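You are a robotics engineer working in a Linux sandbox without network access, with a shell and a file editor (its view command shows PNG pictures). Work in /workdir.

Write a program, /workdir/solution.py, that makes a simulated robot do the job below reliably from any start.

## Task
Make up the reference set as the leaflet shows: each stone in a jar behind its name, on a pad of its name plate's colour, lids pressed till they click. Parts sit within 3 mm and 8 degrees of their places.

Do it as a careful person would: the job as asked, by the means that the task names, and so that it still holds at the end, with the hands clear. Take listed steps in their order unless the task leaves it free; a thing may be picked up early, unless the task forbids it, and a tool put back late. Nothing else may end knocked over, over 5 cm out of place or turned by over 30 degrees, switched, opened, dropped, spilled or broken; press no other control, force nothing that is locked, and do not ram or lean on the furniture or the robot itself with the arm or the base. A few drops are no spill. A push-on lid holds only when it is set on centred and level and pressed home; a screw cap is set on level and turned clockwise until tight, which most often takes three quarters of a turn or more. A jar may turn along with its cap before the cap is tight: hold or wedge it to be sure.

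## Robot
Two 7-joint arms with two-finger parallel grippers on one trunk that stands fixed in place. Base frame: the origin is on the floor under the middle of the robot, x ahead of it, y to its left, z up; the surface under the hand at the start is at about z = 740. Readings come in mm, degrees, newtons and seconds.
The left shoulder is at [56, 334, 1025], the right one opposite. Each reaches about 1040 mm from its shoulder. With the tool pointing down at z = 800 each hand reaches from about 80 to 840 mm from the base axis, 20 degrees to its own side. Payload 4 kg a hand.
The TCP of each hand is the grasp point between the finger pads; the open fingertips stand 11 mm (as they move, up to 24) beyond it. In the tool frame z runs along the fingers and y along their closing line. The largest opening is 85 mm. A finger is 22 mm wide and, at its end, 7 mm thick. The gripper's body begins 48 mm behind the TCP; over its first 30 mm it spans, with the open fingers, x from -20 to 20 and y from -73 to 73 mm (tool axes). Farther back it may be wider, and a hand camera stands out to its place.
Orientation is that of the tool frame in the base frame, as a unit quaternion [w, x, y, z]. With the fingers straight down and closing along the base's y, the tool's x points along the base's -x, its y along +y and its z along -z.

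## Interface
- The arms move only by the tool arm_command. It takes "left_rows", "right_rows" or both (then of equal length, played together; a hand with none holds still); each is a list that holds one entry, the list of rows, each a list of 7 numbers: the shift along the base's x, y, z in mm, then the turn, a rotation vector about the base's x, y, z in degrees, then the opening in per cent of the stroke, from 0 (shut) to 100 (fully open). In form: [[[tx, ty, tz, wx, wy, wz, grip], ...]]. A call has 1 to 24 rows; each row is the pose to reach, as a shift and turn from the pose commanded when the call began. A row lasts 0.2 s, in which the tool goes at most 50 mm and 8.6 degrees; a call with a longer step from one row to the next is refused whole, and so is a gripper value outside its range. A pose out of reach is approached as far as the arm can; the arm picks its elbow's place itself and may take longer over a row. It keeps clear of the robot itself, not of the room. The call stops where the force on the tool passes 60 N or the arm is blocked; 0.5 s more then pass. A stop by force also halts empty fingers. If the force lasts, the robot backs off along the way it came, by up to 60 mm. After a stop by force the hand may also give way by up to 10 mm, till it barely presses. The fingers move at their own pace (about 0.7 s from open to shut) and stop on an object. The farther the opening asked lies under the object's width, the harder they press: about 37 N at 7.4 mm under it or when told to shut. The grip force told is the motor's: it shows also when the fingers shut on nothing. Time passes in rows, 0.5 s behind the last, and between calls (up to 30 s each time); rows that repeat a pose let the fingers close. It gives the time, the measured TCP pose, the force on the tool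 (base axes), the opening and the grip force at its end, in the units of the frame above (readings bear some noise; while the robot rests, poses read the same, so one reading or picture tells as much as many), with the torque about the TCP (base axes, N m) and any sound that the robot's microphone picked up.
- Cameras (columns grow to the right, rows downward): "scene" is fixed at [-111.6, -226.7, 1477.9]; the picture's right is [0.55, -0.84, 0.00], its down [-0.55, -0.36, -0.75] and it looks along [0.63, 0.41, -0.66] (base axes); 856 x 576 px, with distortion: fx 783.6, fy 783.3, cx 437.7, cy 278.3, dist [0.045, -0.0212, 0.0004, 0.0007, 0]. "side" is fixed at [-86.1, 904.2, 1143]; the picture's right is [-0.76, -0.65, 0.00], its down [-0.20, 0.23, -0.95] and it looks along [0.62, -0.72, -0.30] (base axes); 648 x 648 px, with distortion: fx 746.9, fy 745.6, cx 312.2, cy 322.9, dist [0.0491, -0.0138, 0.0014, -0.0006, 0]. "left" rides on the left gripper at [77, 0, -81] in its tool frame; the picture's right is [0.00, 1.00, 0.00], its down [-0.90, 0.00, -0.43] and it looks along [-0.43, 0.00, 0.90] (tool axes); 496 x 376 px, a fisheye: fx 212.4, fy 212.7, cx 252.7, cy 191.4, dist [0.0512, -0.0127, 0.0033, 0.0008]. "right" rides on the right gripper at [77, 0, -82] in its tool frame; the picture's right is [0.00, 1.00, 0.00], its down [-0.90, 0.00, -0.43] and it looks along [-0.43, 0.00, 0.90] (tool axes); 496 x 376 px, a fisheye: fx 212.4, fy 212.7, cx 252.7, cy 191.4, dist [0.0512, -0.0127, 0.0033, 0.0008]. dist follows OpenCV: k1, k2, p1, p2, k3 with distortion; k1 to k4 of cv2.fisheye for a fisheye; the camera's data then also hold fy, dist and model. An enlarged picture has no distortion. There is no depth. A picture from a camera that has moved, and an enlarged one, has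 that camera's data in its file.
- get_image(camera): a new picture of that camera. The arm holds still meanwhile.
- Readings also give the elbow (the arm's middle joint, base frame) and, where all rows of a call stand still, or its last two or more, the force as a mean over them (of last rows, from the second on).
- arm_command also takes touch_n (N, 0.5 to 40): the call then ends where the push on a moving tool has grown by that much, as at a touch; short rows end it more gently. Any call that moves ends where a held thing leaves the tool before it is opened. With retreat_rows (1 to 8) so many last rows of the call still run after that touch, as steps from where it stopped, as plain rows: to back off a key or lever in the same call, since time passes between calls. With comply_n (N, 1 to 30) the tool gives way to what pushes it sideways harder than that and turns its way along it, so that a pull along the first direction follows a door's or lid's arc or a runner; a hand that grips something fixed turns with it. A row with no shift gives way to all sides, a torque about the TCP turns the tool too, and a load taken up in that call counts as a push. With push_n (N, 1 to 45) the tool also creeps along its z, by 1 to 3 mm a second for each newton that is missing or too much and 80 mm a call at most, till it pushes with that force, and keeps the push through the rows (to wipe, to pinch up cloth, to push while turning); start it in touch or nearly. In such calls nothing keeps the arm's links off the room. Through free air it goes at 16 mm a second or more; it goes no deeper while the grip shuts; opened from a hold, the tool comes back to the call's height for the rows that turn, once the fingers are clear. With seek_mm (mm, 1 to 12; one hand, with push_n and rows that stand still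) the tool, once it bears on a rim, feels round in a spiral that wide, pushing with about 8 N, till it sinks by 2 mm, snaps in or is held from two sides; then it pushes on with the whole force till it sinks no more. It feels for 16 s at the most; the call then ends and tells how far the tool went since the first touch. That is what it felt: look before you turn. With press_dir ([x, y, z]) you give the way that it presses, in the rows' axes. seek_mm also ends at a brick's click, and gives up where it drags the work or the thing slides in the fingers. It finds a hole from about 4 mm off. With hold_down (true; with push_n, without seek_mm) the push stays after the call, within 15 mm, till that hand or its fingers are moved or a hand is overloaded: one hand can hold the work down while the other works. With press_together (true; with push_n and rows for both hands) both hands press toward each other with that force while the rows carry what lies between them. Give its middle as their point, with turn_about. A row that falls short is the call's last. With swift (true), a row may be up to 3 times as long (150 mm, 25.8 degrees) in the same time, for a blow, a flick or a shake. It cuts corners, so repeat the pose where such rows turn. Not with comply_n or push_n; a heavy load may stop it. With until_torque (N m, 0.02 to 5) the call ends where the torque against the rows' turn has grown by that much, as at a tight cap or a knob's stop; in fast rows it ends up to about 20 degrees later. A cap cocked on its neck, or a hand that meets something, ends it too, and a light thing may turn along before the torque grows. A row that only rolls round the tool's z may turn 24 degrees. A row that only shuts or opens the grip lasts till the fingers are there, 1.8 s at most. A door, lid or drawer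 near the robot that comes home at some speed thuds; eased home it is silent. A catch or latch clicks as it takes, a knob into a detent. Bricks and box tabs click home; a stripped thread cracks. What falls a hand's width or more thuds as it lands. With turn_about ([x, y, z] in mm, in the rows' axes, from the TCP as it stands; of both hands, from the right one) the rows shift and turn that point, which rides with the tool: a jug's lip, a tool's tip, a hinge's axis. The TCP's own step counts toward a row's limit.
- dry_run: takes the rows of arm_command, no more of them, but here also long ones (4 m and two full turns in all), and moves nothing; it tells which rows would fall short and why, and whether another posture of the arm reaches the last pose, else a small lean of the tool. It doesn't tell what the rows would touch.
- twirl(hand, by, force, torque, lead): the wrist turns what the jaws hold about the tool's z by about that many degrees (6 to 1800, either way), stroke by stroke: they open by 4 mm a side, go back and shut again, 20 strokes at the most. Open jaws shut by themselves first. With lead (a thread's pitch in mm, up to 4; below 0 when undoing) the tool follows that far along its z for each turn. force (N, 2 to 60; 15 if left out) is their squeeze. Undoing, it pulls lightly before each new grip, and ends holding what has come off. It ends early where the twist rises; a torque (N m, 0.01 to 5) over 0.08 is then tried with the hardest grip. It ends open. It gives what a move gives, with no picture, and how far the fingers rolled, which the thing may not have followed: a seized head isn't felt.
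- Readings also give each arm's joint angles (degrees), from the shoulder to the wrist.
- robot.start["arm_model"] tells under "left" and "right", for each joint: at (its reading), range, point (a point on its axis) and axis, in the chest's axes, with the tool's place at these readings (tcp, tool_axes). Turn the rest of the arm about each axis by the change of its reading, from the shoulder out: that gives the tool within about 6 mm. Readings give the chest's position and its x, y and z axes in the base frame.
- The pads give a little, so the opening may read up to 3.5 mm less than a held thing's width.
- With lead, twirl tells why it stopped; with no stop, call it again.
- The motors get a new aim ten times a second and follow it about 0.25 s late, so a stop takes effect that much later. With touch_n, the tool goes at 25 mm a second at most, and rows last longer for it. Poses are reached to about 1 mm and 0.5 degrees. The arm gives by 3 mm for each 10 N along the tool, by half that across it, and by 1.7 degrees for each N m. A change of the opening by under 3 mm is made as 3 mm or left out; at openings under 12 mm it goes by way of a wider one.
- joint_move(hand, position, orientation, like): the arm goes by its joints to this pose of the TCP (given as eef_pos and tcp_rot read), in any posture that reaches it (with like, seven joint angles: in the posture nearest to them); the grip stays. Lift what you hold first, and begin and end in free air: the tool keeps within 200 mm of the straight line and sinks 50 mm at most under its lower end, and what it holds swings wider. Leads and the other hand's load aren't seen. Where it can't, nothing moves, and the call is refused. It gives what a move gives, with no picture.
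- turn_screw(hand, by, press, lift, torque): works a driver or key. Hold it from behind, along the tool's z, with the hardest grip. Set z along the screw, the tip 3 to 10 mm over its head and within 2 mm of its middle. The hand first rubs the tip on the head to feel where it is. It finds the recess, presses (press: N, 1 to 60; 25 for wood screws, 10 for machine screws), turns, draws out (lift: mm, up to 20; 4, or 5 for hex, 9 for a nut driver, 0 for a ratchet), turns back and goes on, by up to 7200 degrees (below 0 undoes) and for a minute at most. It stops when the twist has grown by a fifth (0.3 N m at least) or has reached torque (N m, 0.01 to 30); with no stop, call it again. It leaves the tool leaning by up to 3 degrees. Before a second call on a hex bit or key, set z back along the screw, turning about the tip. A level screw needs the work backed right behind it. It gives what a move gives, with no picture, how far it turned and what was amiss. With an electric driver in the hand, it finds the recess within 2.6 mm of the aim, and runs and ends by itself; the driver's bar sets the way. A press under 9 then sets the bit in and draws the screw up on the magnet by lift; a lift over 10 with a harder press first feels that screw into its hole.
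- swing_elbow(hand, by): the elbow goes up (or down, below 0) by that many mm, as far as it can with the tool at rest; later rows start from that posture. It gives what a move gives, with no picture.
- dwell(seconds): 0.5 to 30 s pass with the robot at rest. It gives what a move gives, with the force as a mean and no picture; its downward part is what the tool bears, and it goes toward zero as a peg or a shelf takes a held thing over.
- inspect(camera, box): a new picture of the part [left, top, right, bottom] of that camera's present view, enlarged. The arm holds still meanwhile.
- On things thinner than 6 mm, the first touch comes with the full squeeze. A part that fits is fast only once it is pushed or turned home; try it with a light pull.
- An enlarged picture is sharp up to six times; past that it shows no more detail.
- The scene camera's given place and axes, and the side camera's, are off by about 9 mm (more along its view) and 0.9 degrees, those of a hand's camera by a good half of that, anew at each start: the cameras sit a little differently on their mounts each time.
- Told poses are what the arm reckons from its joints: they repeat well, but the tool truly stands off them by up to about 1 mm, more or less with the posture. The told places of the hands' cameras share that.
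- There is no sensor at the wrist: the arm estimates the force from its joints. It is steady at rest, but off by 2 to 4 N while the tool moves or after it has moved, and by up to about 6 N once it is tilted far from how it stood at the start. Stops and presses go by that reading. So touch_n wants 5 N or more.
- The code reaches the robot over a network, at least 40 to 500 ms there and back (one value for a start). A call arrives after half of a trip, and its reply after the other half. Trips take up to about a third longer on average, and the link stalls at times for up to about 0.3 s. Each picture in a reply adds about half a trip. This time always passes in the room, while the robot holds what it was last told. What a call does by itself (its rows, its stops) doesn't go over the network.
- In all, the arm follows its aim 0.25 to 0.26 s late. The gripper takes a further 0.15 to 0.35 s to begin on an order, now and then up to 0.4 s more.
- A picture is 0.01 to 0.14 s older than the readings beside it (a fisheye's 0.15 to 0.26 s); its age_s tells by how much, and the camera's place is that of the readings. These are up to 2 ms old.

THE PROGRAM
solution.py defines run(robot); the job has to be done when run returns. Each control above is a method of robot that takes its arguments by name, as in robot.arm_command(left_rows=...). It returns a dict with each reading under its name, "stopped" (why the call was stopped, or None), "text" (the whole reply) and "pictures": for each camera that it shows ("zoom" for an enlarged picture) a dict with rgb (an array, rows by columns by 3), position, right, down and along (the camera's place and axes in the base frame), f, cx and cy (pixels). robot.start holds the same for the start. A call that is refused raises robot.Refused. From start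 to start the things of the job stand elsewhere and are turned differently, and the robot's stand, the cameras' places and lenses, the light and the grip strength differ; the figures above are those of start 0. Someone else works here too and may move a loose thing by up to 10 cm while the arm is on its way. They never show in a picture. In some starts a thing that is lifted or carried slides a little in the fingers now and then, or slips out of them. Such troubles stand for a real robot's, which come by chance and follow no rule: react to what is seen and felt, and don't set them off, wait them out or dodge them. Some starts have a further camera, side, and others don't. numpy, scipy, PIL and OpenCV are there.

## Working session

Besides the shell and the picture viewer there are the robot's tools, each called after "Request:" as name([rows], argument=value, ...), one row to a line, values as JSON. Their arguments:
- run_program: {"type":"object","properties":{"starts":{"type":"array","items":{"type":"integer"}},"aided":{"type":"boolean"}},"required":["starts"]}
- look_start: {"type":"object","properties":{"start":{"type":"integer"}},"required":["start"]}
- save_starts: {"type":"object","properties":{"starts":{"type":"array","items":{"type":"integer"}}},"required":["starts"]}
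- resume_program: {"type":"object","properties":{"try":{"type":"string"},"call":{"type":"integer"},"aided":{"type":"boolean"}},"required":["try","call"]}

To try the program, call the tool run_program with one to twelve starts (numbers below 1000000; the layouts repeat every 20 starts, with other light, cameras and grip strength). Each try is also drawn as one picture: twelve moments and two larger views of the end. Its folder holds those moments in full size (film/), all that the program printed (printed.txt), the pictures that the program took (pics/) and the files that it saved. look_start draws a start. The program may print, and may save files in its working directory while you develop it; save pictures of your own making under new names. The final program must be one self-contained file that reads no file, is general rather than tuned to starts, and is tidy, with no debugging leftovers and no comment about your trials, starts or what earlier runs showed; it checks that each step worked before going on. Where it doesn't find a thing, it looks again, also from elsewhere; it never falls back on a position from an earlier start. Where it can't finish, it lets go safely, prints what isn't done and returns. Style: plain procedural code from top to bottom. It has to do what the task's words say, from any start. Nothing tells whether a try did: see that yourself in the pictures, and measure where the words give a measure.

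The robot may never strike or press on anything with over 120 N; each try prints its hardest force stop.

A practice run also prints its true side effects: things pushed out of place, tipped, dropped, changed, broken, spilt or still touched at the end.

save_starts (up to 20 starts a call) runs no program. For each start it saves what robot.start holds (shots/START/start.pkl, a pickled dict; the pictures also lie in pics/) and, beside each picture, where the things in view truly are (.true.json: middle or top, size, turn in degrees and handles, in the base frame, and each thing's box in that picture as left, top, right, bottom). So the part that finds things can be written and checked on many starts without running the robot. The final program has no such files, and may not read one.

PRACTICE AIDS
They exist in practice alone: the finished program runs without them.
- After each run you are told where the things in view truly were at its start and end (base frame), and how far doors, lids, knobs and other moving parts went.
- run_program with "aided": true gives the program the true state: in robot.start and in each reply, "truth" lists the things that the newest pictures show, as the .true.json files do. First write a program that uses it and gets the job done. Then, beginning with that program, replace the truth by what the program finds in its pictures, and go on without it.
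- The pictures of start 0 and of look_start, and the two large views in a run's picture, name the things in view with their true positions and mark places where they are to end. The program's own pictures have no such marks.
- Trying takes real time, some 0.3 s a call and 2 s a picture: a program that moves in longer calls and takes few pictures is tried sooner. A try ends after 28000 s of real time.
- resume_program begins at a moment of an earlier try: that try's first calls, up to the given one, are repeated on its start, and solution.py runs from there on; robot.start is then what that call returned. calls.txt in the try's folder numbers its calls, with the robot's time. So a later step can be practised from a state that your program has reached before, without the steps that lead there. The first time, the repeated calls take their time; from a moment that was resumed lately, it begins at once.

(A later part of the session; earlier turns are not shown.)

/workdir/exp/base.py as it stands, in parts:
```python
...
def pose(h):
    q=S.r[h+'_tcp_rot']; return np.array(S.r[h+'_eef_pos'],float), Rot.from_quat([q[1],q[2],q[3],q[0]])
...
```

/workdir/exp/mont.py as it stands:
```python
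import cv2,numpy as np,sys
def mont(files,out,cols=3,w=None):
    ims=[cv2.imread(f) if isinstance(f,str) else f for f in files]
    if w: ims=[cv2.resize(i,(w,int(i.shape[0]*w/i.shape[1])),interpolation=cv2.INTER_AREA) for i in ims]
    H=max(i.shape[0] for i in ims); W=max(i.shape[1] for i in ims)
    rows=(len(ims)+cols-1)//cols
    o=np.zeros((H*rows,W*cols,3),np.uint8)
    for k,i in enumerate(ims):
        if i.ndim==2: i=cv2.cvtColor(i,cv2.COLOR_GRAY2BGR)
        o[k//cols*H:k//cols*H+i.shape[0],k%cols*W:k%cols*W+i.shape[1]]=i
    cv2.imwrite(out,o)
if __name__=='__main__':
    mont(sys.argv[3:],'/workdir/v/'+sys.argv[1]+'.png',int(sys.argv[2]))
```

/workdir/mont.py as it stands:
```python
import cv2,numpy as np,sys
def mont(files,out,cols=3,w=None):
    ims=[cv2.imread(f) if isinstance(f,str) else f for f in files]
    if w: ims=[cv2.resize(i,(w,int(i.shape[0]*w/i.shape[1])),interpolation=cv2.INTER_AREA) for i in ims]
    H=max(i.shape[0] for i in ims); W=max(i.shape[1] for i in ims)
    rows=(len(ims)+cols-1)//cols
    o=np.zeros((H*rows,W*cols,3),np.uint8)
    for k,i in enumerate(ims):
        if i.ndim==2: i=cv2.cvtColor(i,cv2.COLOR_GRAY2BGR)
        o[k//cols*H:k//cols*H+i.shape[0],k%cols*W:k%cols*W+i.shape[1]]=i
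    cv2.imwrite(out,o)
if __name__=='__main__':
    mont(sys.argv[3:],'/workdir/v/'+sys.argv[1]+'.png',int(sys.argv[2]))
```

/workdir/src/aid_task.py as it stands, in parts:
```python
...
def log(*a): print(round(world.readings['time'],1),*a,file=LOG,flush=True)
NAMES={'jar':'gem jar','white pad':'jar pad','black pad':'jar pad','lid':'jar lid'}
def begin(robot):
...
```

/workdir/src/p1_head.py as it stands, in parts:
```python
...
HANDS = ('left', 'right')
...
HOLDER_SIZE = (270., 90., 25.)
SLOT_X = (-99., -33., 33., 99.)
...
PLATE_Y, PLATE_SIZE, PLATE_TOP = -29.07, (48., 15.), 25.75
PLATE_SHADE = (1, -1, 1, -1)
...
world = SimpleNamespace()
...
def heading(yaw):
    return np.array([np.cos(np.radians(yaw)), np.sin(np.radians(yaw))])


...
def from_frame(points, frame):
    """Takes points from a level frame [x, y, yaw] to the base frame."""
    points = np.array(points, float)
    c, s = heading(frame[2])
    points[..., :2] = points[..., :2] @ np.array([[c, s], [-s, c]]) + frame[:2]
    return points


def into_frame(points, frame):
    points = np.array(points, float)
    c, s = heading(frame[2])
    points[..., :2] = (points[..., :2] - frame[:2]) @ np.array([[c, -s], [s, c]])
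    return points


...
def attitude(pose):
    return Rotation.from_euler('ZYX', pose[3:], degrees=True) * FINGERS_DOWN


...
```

View /workdir/v/a.png

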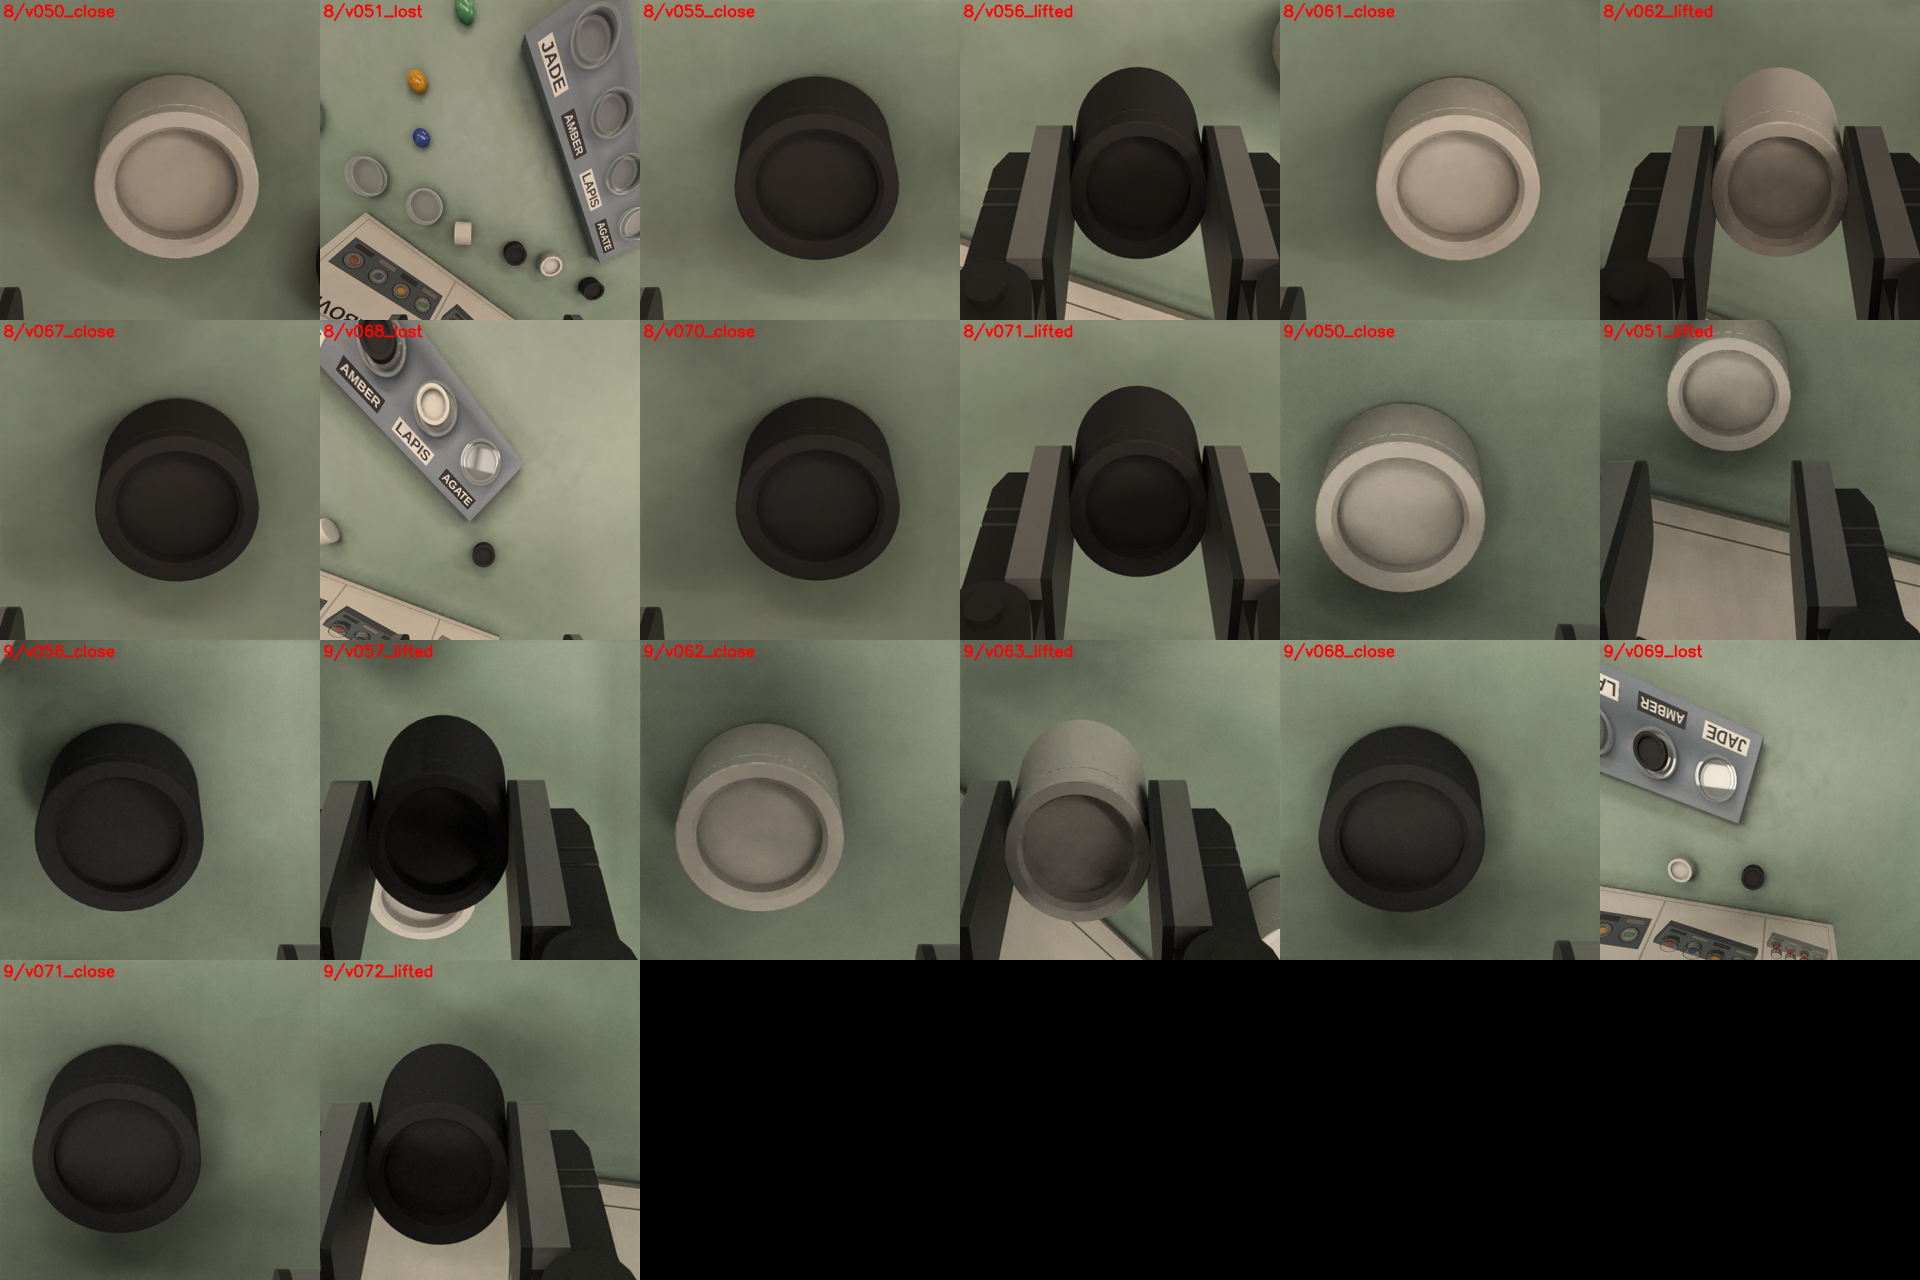

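```bash
cd /workdir; cat > exp/e7.py <<'E'
def run(robot):
    import numpy as np
    h='left'
    def pad(r):
        t=min([t for t in r['truth'] if 'pad' in t['name']],key=lambda t:abs(t['centre'][0]-632)+abs(t['centre'][1]-112)); return t['centre'],t['tilt']
    def c(gap,dz=0,n=1): return robot.arm_command(left_rows=[[[0,0,dz*(i+1)/n,0,0,0,gap/85*100] for i in range(n)]])
    def s(r): return f"{r['left_finger_gap']}/{r['left_finger_force']}"
    for dz in (0,-6):
      c(46,dz)
      for gap in (30,28,26,24,21,17):
        o=[s(c(gap))]+[s(robot.dwell(seconds=.5)) for k in range(6)]
        r=c(gap,4); o+=['up',s(r),pad(r)]; r=c(gap,-4); o+=[s(r)]
        r=c(46); print(dz,gap,*o,pad(r))
E
cp exp/e7.py solution.py
```

```text
(no output)
```

Request:
resume_program(try="011_start9", call=152, aided=true)

```text
start 9: the program ran to its end; ended at 332 s after 122 calls; force stops 0; side effects: none; picture: runs/012_start9/film.png
truly, at the start (base frame, mm): jar holder middle [490.0, 65.0, 752.0], turned -103.0 degrees; gem jar middle [464.0, 269.0, 751.0], turned -96.0 degrees; jar pad middle [632.0, 112.0, 751.0], turned -77.0 degrees; jade stone middle [555.0, -190.0, 746.0], turned 160.0 degrees; gem jar middle [395.0, 356.0, 751.0], turned -116.0 degrees; jar pad middle [633.0, 210.0, 751.0], turned -84.0 degrees; amber stone middle [459.0, -115.0, 746.0], turned -109.0 degrees; gem jar middle [583.0, 272.0, 751.0], turned -104.0 degrees; jar pad middle [618.0, 2.0, 751.0], turned -93.0 degrees; lapis stone middle [542.0, -112.0, 745.0], turned -22.0 degrees; gem jar middle [506.0, 352.0, 751.0], turned -62.0 degrees; jar pad middle [603.0, 55.0, 751.0], turned -79.0 degrees; agate stone middle [401.0, -135.0, 746.0], turned -20.0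 degrees; jar lid middle [424.0, -207.0, 752.0], turned -77.0 degrees; jar lid middle [495.0, -287.0, 752.0], turned -156.0 degrees; jar lid middle [723.0, -142.0, 752.0], turned -97.0 degrees
truly, at the end (base frame, mm): jar holder middle [490.0, 65.0, 752.0], turned -103.0 degrees; gem jar middle [523.0, 159.0, 767.0], turned -93.0 degrees; jar pad middle [634.0, 111.0, 751.0], turned -76.0 degrees; jade stone middle [555.0, -190.0, 746.0], turned 160.0 degrees; gem jar middle [477.0, -34.0, 767.0], turned -123.0 degrees; jar pad middle [633.0, 210.0, 751.0], turned -84.0 degrees; amber stone middle [459.0, -115.0, 746.0], turned -109.0 degrees; gem jar middle [507.0, 95.0, 767.0], turned -102.0 degrees; jar pad middle [618.0, 2.0, 751.0], turned -93.0 degrees; lapis stone middle [542.0, -112.0, 745.0], turned -22.0 degrees; gem jar middle [492.0, 30.0, 767.0], turned -62.0 degrees; jar pad middle [603.0, 55.0, 751.0], turned -79.0 degrees; agate stone middle [401.0, -135.0, 746.0], turned -20.0 degrees; jar lid middle [424.0, -207.0, 752.0], turned -77.0 degrees; jar lid middle [495.0, -287.0, 752.0], turned -156.0 degrees; jar lid middle [723.0, -142.0, 752.0], turned -97.0 degrees
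0 30 30.4/0.6 30.4/1.0 30.4/0.9 30.4/1.2 30.4/1.3 30.4/1.4 30.4/0.9 up 30.4/1.1 ([632.0, 112.0, 754.0], 0) 30.4/1.2 ([632.0, 112.0, 751.0], 0)
0 28 29.2/2.4 29.2/2.6 29.2/2.0 29.2/2.1 29.2/2.4 29.2/2.6 29.2/2.6 up 29.2/2.6 ([632.0, 111.0, 756.0], 0) 29.2/2.4 ([632.0, 111.0, 751.0], 0)
0 26 27.2/4.0 27.6/4.2 27.6/4.5 27.6/4.4 27.6/4.7 27.6/4.6 27.6/4.4 up 27.6/4.6 ([632.0, 111.0, 755.0], 0) 27.2/5.0 ([632.0, 111.0, 751.0], 0)
0 24 24.4/2.6 26.0/7.0 26.0/7.3 26.0/6.5 26.0/6.9 26.0/6.5 26.0/7.2 up 26.0/6.9 ([632.0, 111.0, 755.0], 0) 26.0/7.0 ([633.0, 111.0, 751.0], 0)
0 21 23.6/14.7 23.6/14.5 23.6/14.2 23.6/14.3 23.6/14.0 23.6/14.4 23.6/14.3 up 23.6/14.2 ([632.0, 112.0, 753.0], 0) 23.6/13.7 ([632.0, 111.0, 751.0], 0)
0 17 21.6/18.7 22.4/21.6 22.4/21.5 22.4/21.9 22.4/21.9 22.4/22.1 22.4/21.9 up 22.4/21.7 ([632.0, 112.0, 753.0], 0) 22.4/21.2 ([632.0, 111.0, 751.0], 0)
-6 30 29.2/2.2 29.2/2.4 29.2/2.5 29.2/2.2 29.2/1.8 29.2/2.4 29.2/2.2 up 29.2/1.8 ([632.0, 111.0, 755.0], 0) 29.2/2.1 ([632.0, 111.0, 751.0], 0)
-6 28 29.2/2.8 28.8/2.6 28.8/2.4 28.8/2.1 28.8/2.5 28.8/2.6 28.8/2.5 up 28.8/2.6 ([633.0, 111.0, 756.0], 0) 28.8/2.5 ([633.0, 111.0, 751.0], 0)
-6 26 27.2/4.6 27.2/4.6 27.6/4.5 27.6/4.7 27.6/4.9 27.6/4.8 27.6/4.7 up 27.2/5.4 ([633.0, 111.0, 754.0], 0) 27.2/4.2 ([633.0, 111.0, 751.0], 0)
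-6 24 24.4/22.0 27.2/0.1 22.0/23.4 25.2/8.9 26.0/7.1 25.6/7.5 25.6/7.2 up 25.6/7.9 ([633.0, 111.0, 755.0], 0) 25.6/8.0 ([634.0, 111.0, 751.0], 0)
-6 21 23.2/15.7 24.0/12.5 24.0/12.7 24.0/12.3 24.0/12.4 24.0/12.3 24.0/12.2 up 24.0/11.9 ([634.0, 111.0, 754.0], 0) 24.0/12.1 ([634.0, 111.0, 751.0], 0)
-6 17 23.2/16.2 22.0/22.6 22.0/22.1 22.0/22.2 22.0/22.6 22.0/22.6 22.0/22.3 up 22.0/22.2 ([634.0, 111.0, 754.0], 0) 22.0/22.5 ([634.0, 111.0, 751.0], 0)
```

```bash
cd /workdir/src; cat > p3_camera.py <<'E'

# ---------------------------------------------------------------- the hand cameras

def make_view(hand, picture):
    """Splits a picture into log brightness and two log colour ratios: red and blue against green."""
    tones = np.log(picture['rgb'].astype(np.float32) + 8)
    u, _, vt = np.linalg.svd([picture['right'], picture['down'], picture['along']])
    return SimpleNamespace(hand=hand, pose=world.arms[hand].pose.copy(), axes=u @ vt,
                           place=np.array(picture['position'], float), focal=picture['f'],
                           middle=np.array([picture['cx'], picture['cy']]), light=tones.mean(2),
                           colour=tones[..., ::2] - tones[..., 1:2], size=np.array(tones.shape[1::-1]))


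def look(hand, centre, radius):
    """An enlarged picture of the space round a point."""
    arm = world.arms[hand]
    lens = arm.lens
    rim = np.array([[*(centre[:2] + radius * heading(a)), arm.table + centre[2] + up]
                    for a in range(0, 360, 20) for up in (-13, 13)])
    rays = (attitude(arm.pose).inv().apply(rim - arm.pose[:3]) - arm.eye) @ arm.eye_axes.T - arm.mount[:3]
    across = np.hypot(rays[:, 0], rays[:, 1])[:, None] + 1e-9
    angle = np.minimum(np.arctan2(across, rays[:, 2:]), 1.4)
    bent = angle * np.polyval([*lens['dist'][3::-1], 1], angle ** 2)
    pixels = [lens['cx'], lens['cy']] + lens['f'] * bent * rays[:, :2] / across
    size = np.array(lens['rgb'].shape[1::-1])
    low = np.clip(pixels.min(0), 0, size - 40)
    high = np.clip(pixels.max(0), low + 40, size)
    reply = world.robot.inspect(camera=hand, box=[int(edge) for edge in (*low, *high)])
    return make_view(hand, reply['pictures']['zoom'])


def camera_of(view, mount=None):
    """The camera's true axes and place, with z counted from the table."""
    arm = world.arms[view.hand]
    mount = arm.mount if mount is None else mount
    return (cv2.Rodrigues(np.radians(mount[3:]))[0] @ view.axes,
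            view.place + mount[:3] @ view.axes - [0, 0, arm.table])


def project(view, points, mount=None):
    axes, place = camera_of(view, mount)
    rays = (points - place) @ axes.T
    return view.middle + view.focal * rays[..., :2] / np.maximum(rays[..., 2:], 1)


def in_picture(view, pixels):
    return ((pixels > 2) & (pixels < view.size - 3)).all(-1)


def sample(image, pixels):
    """The image's values at an array of pixels with two leading axes."""
    return cv2.remap(image, pixels.astype(np.float32), None, cv2.INTER_LINEAR, borderMode=cv2.BORDER_REPLICATE)


def blurred(image, sigma):
    return cv2.GaussianBlur(image, (0, 0), sigma)


def level_grid(centre, half, step, height):
    """Points of a level square; the first axis runs along x and the second along y."""
    steps = np.arange(-half, half + step / 2, step)
    x, y = np.meshgrid(centre[0] + steps, centre[1] + steps, indexing='ij')
    return np.dstack([x, y, np.full_like(x, height)])


def clear_of_hand(view, points):
    """Which points are in the picture and short of the direction in which the fingers begin."""
    rays = attitude(view.pose).inv().apply((points - camera_of(view)[1]).reshape(-1, 3)).reshape(points.shape)
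    return in_picture(view, project(view, points)) & (-rays[..., 0] < 0.64 * rays[..., 2])


def greenness(view):
    return -view.colour.mean(2)


def normals_in(view, points, normals):
    """Where level edges show, which way they face in the picture, and the pixels per mm across them."""
    pixels = project(view, points)
    along = project(view, points + 0.1 * np.cross([0, 0, 1], normals)) - pixels
    across = along[:, ::-1] * [1, -1] / (np.linalg.norm(along, axis=1)[:, None] + 1e-9)
    scale = 10 * ((project(view, points + 0.1 * normals) - pixels) * across).sum(1)
    return pixels, across * np.sign(scale)[:, None], np.abs(scale)


def steepest_steps(image, pixels, across, window, signs):
    """Searches across each edge for the steepest step of its sign; gives its place and its size."""
    offsets = np.linspace(-1, 1, 41) * window[:, None]
    probes = pixels[:, None] + offsets[..., None] * across[:, None]
    nudge = 0.7 * across[:, None]
    slope = (sample(image, probes + nudge) - sample(image, probes - nudge)) * signs[:, None]
    best = slope.argmax(1)[:, None]
    size = np.take_along_axis(slope, best, 1)
    weight = np.clip(slope - size / 2, 0, None) * (np.abs(offsets - np.take_along_axis(offsets, best, 1)) < 2)
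    offset = (weight * offsets).sum(1) / (weight.sum(1) + 1e-9)
    return pixels + offset[:, None] * across, (size * (best > 0) * (best < 40))[:, 0]


# ---------------------------------------------------------------- finding the holder

def rectangle(centre, size, height):
    """Points along a level rectangle's sides, and their outward normals."""
    points, normals = [], []
    for axis in (0, 1):
        for side in (-1, 1):
            for along in np.arange(2 - size[1 - axis] / 2, size[1 - axis] / 2 - 1.9, (1., 2.)[axis]):
                offset, normal = np.zeros(3), np.zeros(3)
                offset[axis], offset[1 - axis], normal[axis] = side * size[axis] / 2, along, side
                points.append(offset + [*centre, height])
                normals.append(normal)
    return np.array(points), np.array(normals)


def holder_edges():
    """The edges of the four plates (groups 0 to 3) and of the top face (group 4), in the holder's frame."""
    shapes = [rectangle((x, PLATE_Y), PLATE_SIZE, PLATE_TOP) for x in SLOT_X]
    shapes.append(rectangle((0, 0), HOLDER_SIZE[:2], HOLDER_SIZE[2]))
    groups = np.concatenate([np.full(len(points), k) for k, (points, _) in enumerate(shapes)])
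    return np.vstack([s[0] for s in shapes]), np.vstack([s[1] for s in shapes]), groups


def match_holder(view, holder, window):
    """Pairs points on the holder's edges with steps in the picture, within the window in mm."""
    model, normals, groups = HOLDER_EDGES
    points, normals = from_frame(model, holder), from_frame(normals, [0, 0, holder[2]])
    pixels, across, scale = normals_in(view, points, normals)
    window = np.clip(window * scale, 2.5, 40)
    signs = np.array([-shade for shade in PLATE_SHADE] + [1])[groups]
    on_plate, plate_step = steepest_steps(blurred(view.light, 0.7), pixels, across, window, signs)
    on_rim, rim_step = steepest_steps(blurred(greenness(view), 1.), pixels, across, window, signs)
    far_side = ((camera_of(view)[1] - points) * normals).sum(1) < 0
    good = np.where(groups < 4, plate_step > 0.07, (rim_step > 0.025) & far_side) & in_picture(view, pixels)
    found = np.where((groups < 4)[:, None], on_plate, on_rim)
    return SimpleNamespace(view=view, model=model[good], groups=groups[good], found=found[good],
                           across=(across / np.maximum(scale, 0.3)[:, None])[good], scale=scale[good])


def misfit(match, holder, mount=None):
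    """How far the matched steps lie from the holder's edges, in mm."""
    return ((project(match.view, from_frame(match.model, holder), mount) - match.found) * match.across).sum(1)


def plates_matched(match, holder, tolerance):
    close = np.abs(misfit(match, holder)) < tolerance
    ends = np.abs(np.abs(match.model[:, 1] - PLATE_Y) - PLATE_SIZE[1] / 2) > 0.1
    return sum((close & (match.groups == k) & ends).sum() >= 8 and (close & (match.groups == k) & ~ends).sum() >= 20
               for k in range(4))


def fit_holder(view, holder, windows):
    """Refines the holder's frame in one picture; also tells how many plates bear it out."""
    for window in windows:
        match = match_holder(view, holder, window)
        if len(match.model) < 40:
            return holder, 0
        weight = np.where(match.groups < 4, 1., 0.5)
        holder = least_squares(lambda h: weight * misfit(match, h), holder, loss='cauchy', f_scale=window / 5).x
    return holder, plates_matched(match, holder, 0.5 if world.arms[view.hand].calibrated else 1.5)


def holder_stencils(yaw):
    """What plates and outline look like from above, at 2 mm a cell."""
    x, y, _ = into_frame(level_grid((0, 0), 150, 2, 0), [0, 0, yaw]).transpose(2, 0, 1)
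    plates = np.zeros_like(x)
    for middle, shade in zip(SLOT_X, PLATE_SHADE):
        outside = np.maximum(np.abs(x - middle) - PLATE_SIZE[0] / 2, np.abs(y - PLATE_Y) - PLATE_SIZE[1] / 2)
        plates += shade * (2. * (outside < 0) - (outside < 5))
    outside = np.maximum(np.abs(x) - HOLDER_SIZE[0] / 2, np.abs(y) - HOLDER_SIZE[1] / 2)
    return np.dstack([plates, 0.3 * np.sign(outside) * (np.abs(outside) < 7)]).astype(np.float32)


def search_holder(view, around, least_plates):
    """Looks for the holder anywhere within 200 mm of a place, turned any way."""
    grid = level_grid(around, 350, 2, HOLDER_SIZE[2])
    pixels = project(view, grid)
    seen = in_picture(view, pixels)
    if seen.sum() < 2000:
        return None
    light, green = sample(blurred(view.light, 1), pixels), sample(blurred(greenness(view), 1.5), pixels)
    features = np.dstack([np.clip(light - blurred(light, 6), -0.3, 0.3),
                          np.clip(4 * (green - blurred(green, 6)), -0.3, 0.3)]) * seen[..., None]
    guesses = []
    for yaw in range(-180, 180, 4):
        scores = cv2.matchTemplate(features.astype(np.float32), holder_stencils(yaw), cv2.TM_CCORR)
        i, j = np.unravel_index(scores.argmax(), scores.shape)
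        guesses.append((scores[i, j], *grid[i + 75, j + 75, :2], yaw))
    holder, plates = fit_holder(view, np.array(max(guesses)[1:]), (5, 3, 1.5, 1))
    return holder if plates >= least_plates else None


def fit_mount(hand, views):
    """Finds how the camera really sits on the hand from pictures of the holder; tells if they all agree."""
    arm = world.arms[hand]
    holders = [search_holder(view, world.holder, 2) for view in views]
    seen = [(view, holder) for view, holder in zip(views, holders) if holder is not None]
    if len(seen) < 5:
        return False
    matches = [match_holder(view, holder, 1.5) for view, holder in seen]
    guess = np.r_[arm.mount, seen[0][1]]
    for window in (2, 1, 1):
        def errors(x):
            return np.concatenate([np.where(m.groups < 4, 1., 0.5) * misfit(m, x[6:], x[:6]) for m in matches])
        guess = least_squares(errors, guess, loss='soft_l1', f_scale=0.3).x
        arm.mount = guess[:6]
        matches = [match_holder(view, guess[6:], window) for view, _ in seen]
    agree = sum(plates_matched(match, guess[6:], 1.) >= 2 for match in matches)
    if agree < len(seen):
        arm.mount = np.zeros(6)
        return False
    world.holder, arm.calibrated = guess[6:], True
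    return True


HOLDER_EDGES = holder_edges()

E
cat > off.py <<'E'
import glob,pickle,time,sys,os
for f in ('p1_head','p2_motion','p3_camera','p4_parts'):
    if os.path.exists(f'/workdir/src/{f}.py'): exec(compile(open(f'/workdir/src/{f}.py').read(),f,'exec'))
sys.path.insert(0,'/workdir')
from mont import mont
np.set_printoptions(suppress=True,linewidth=250,precision=2)
RUNS=sorted(glob.glob('/workdir/runs/009_*')+glob.glob('/workdir/runs/011_*'),key=lambda r:int(r.split('start')[1]))
def reset(run,cal=True):
    world.arms={h:SimpleNamespace(table=740.,mount=np.zeros(6),calibrated=False,pose=None) for h in HANDS}
    world.parts=[]; world.leaflet=None; world.holder=None; world.layers=[0]*4; world.green={}
    if cal and os.path.exists(run+'/cal.pkl'):
        m=pickle.load(open(run+'/cal.pkl','rb'))
        for h in HANDS: world.arms[h].mount=m[h]; world.arms[h].calibrated=True
        world.holder=m['holder']
def load(f):
    d=pickle.load(open(f,'rb')); world.arms[d['hand']].pose=d['pose']
    v=make_view(d['hand'],d['pic']); v.d=d; v.name=f.split('runs/')[1].replace('_start','s')[:-4]; v.rgb=d['pic']['rgb']; return v
def views(run,tag): return (load(f) for f in sorted(glob.glob(f'{run}/v*_{tag}.pkl')))
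NAMES={'jar':'gem jar','white pad':'jar pad','black pad':'jar pad','lid':'jar lid'}
def tr(v,kind,c=None):
    L=[t for t in v.d['truth'] if NAMES.get(kind,kind) in t['name']]
    if not L: return None
    if c is None: return L[0]
    return min(L,key=lambda t:np.linalg.norm((np.array(t['centre'])-[0,0,740])[:len(c)]-c))
def th(v):
    t=tr(v,'holder'); return None if t is None else np.r_[t['centre'][:2],t['yaw']]
E
cat > t1.py <<'E'
from off import *
for run in RUNS:
    reset(run,False); t0=time.time(); out=[]
    for v in views(run,'survey'):
        h=search_holder(v,camera_of(v)[1][:2]+[50,0],3)
        out.append('-' if h is None else str((h-th(v)+180)%360-180))
        if h is not None: world.holder=h
    print(run[-11:],round(time.time()-t0,1),*out)
    V=list(views(run,'cal')); res={}
    for hand in ('right','left'):
        t0=time.time(); W=[v for v in V if v.hand==hand]; ok=fit_mount(hand,W); res[hand]=world.arms[hand].mount; res['holder']=world.holder
        E=np.array([fit_holder(v,world.holder,(1.5,1))[0]-world.holder for v in W])
        print('   ',hand,ok,world.arms[hand].mount,world.holder-th(W[0]),'view spread',np.abs(E).max(0),round(time.time()-t0,1))
    pickle.dump(res,open(run+'/cal.pkl','wb'))
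E
python3 t1.py
```

```text
/009_start1 5.9 - - [ 0.27 -0.84 -0.06] [ 0.62 -1.03 -0.16] - - [ 4.63 -4.41 -0.21] [ 3.97 -5.81 -0.18]
    right True [ 3.13 -0.21  0.19 -0.2   0.36  0.25] [-1.4  -1.06  0.02] view spread [0.23 0.21 0.12] 6.6
    left True [ 3.99 -3.49 -1.27 -0.26 -0.21 -0.43] [-1.17  0.6  -0.46] view spread [0.25 0.22 0.08] 6.8
/009_start2 6.0 - - - - - - [2.54 3.35 0.37] [1.33 5.39 0.1 ]
    right False [0. 0. 0. 0. 0. 0.] [1.33 5.39 0.1 ] view spread [3.03 3.49 0.31] 5.6
    left True [ 0.47 -0.38 -1.14  0.05  0.81 -0.44] [ 0.95 -0.02 -0.54] view spread [0.15 0.32 0.04] 5.8
/011_start3 6.1 - - - - - - - -Traceback (most recent call last):
  File "/workdir/src/t1.py", line 11, in <module>
    t0=time.time(); W=[v for v in V if v.hand==hand]; ok=fit_mount(hand,W); res[hand]=world.arms[hand].mount; res['holder']=world.holder
                                                         ~~~~~~~~~^^^^^^^^
  File "p3_camera", line 193, in fit_mount
  File "p3_camera", line 173, in search_holder
  File "p3_camera", line 62, in level_grid
TypeError: 'NoneType' object is not subscriptable
```

```bash
cd /workdir/src; cat > t2.py <<'E'
from off import *
run=RUNS[2]; reset(run,False)
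ims=[v.rgb[...,::-1].copy() for v in views(run,'survey')]
for v in list(views(run,'survey'))[6:]:
    h=th(v)
    for w in (5,3,1.5,1):
        h,n=fit_holder(v,h,(w,)); m=match_holder(v,h,w); print(h,n,np.bincount(m.groups),np.median(np.abs(misfit(m,h))))
run=RUNS[1]; reset(run,False)
V=[v for v in views(run,'cal') if v.hand=='right']
for v in V: print(search_holder(v,th(v),2),th(v)); ims.append(v.rgb[...,::-1].copy())
mont(ims,'../v/a.png',4,450)
E
python3 t2.py
```

```text
[628.1  209.89 -90.46] 2 [ 69  70  68  53 225] 0.7631860403871633
[628.12 209.7  -90.45] 2 [ 70  70  50  46 215] 0.5283626817138538
[628.16 209.39 -90.44] 2 [ 70  58  44  48 216] 0.4273240817531404
[628.16 209.26 -90.43] 2 [ 70  56  44  48 216] 0.428453109459205
[629.39 209.29 -88.12] 1 [70 61 31 25 76] 1.9174657873492642
[629.87 209.73 -87.26] 1 [70 34 22 20 58] 1.0869830695740486
[629.91 209.83 -87.2 ] 1 [70 34 20 19 57] 1.0548284702307216
[629.93 209.89 -87.18] 1 [70 33 23 19 57] 1.0667696017574606
[532.18  64.64 -85.21] [529.  70. -85.]
None [529.  70. -85.]
None [529.  70. -85.]
None [529.  70. -85.]
None [529.  70. -85.]
None [529.  70. -85.]
None [529.  70. -85.]
[532.32  71.79 -85.05] [529.  70. -85.]
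```

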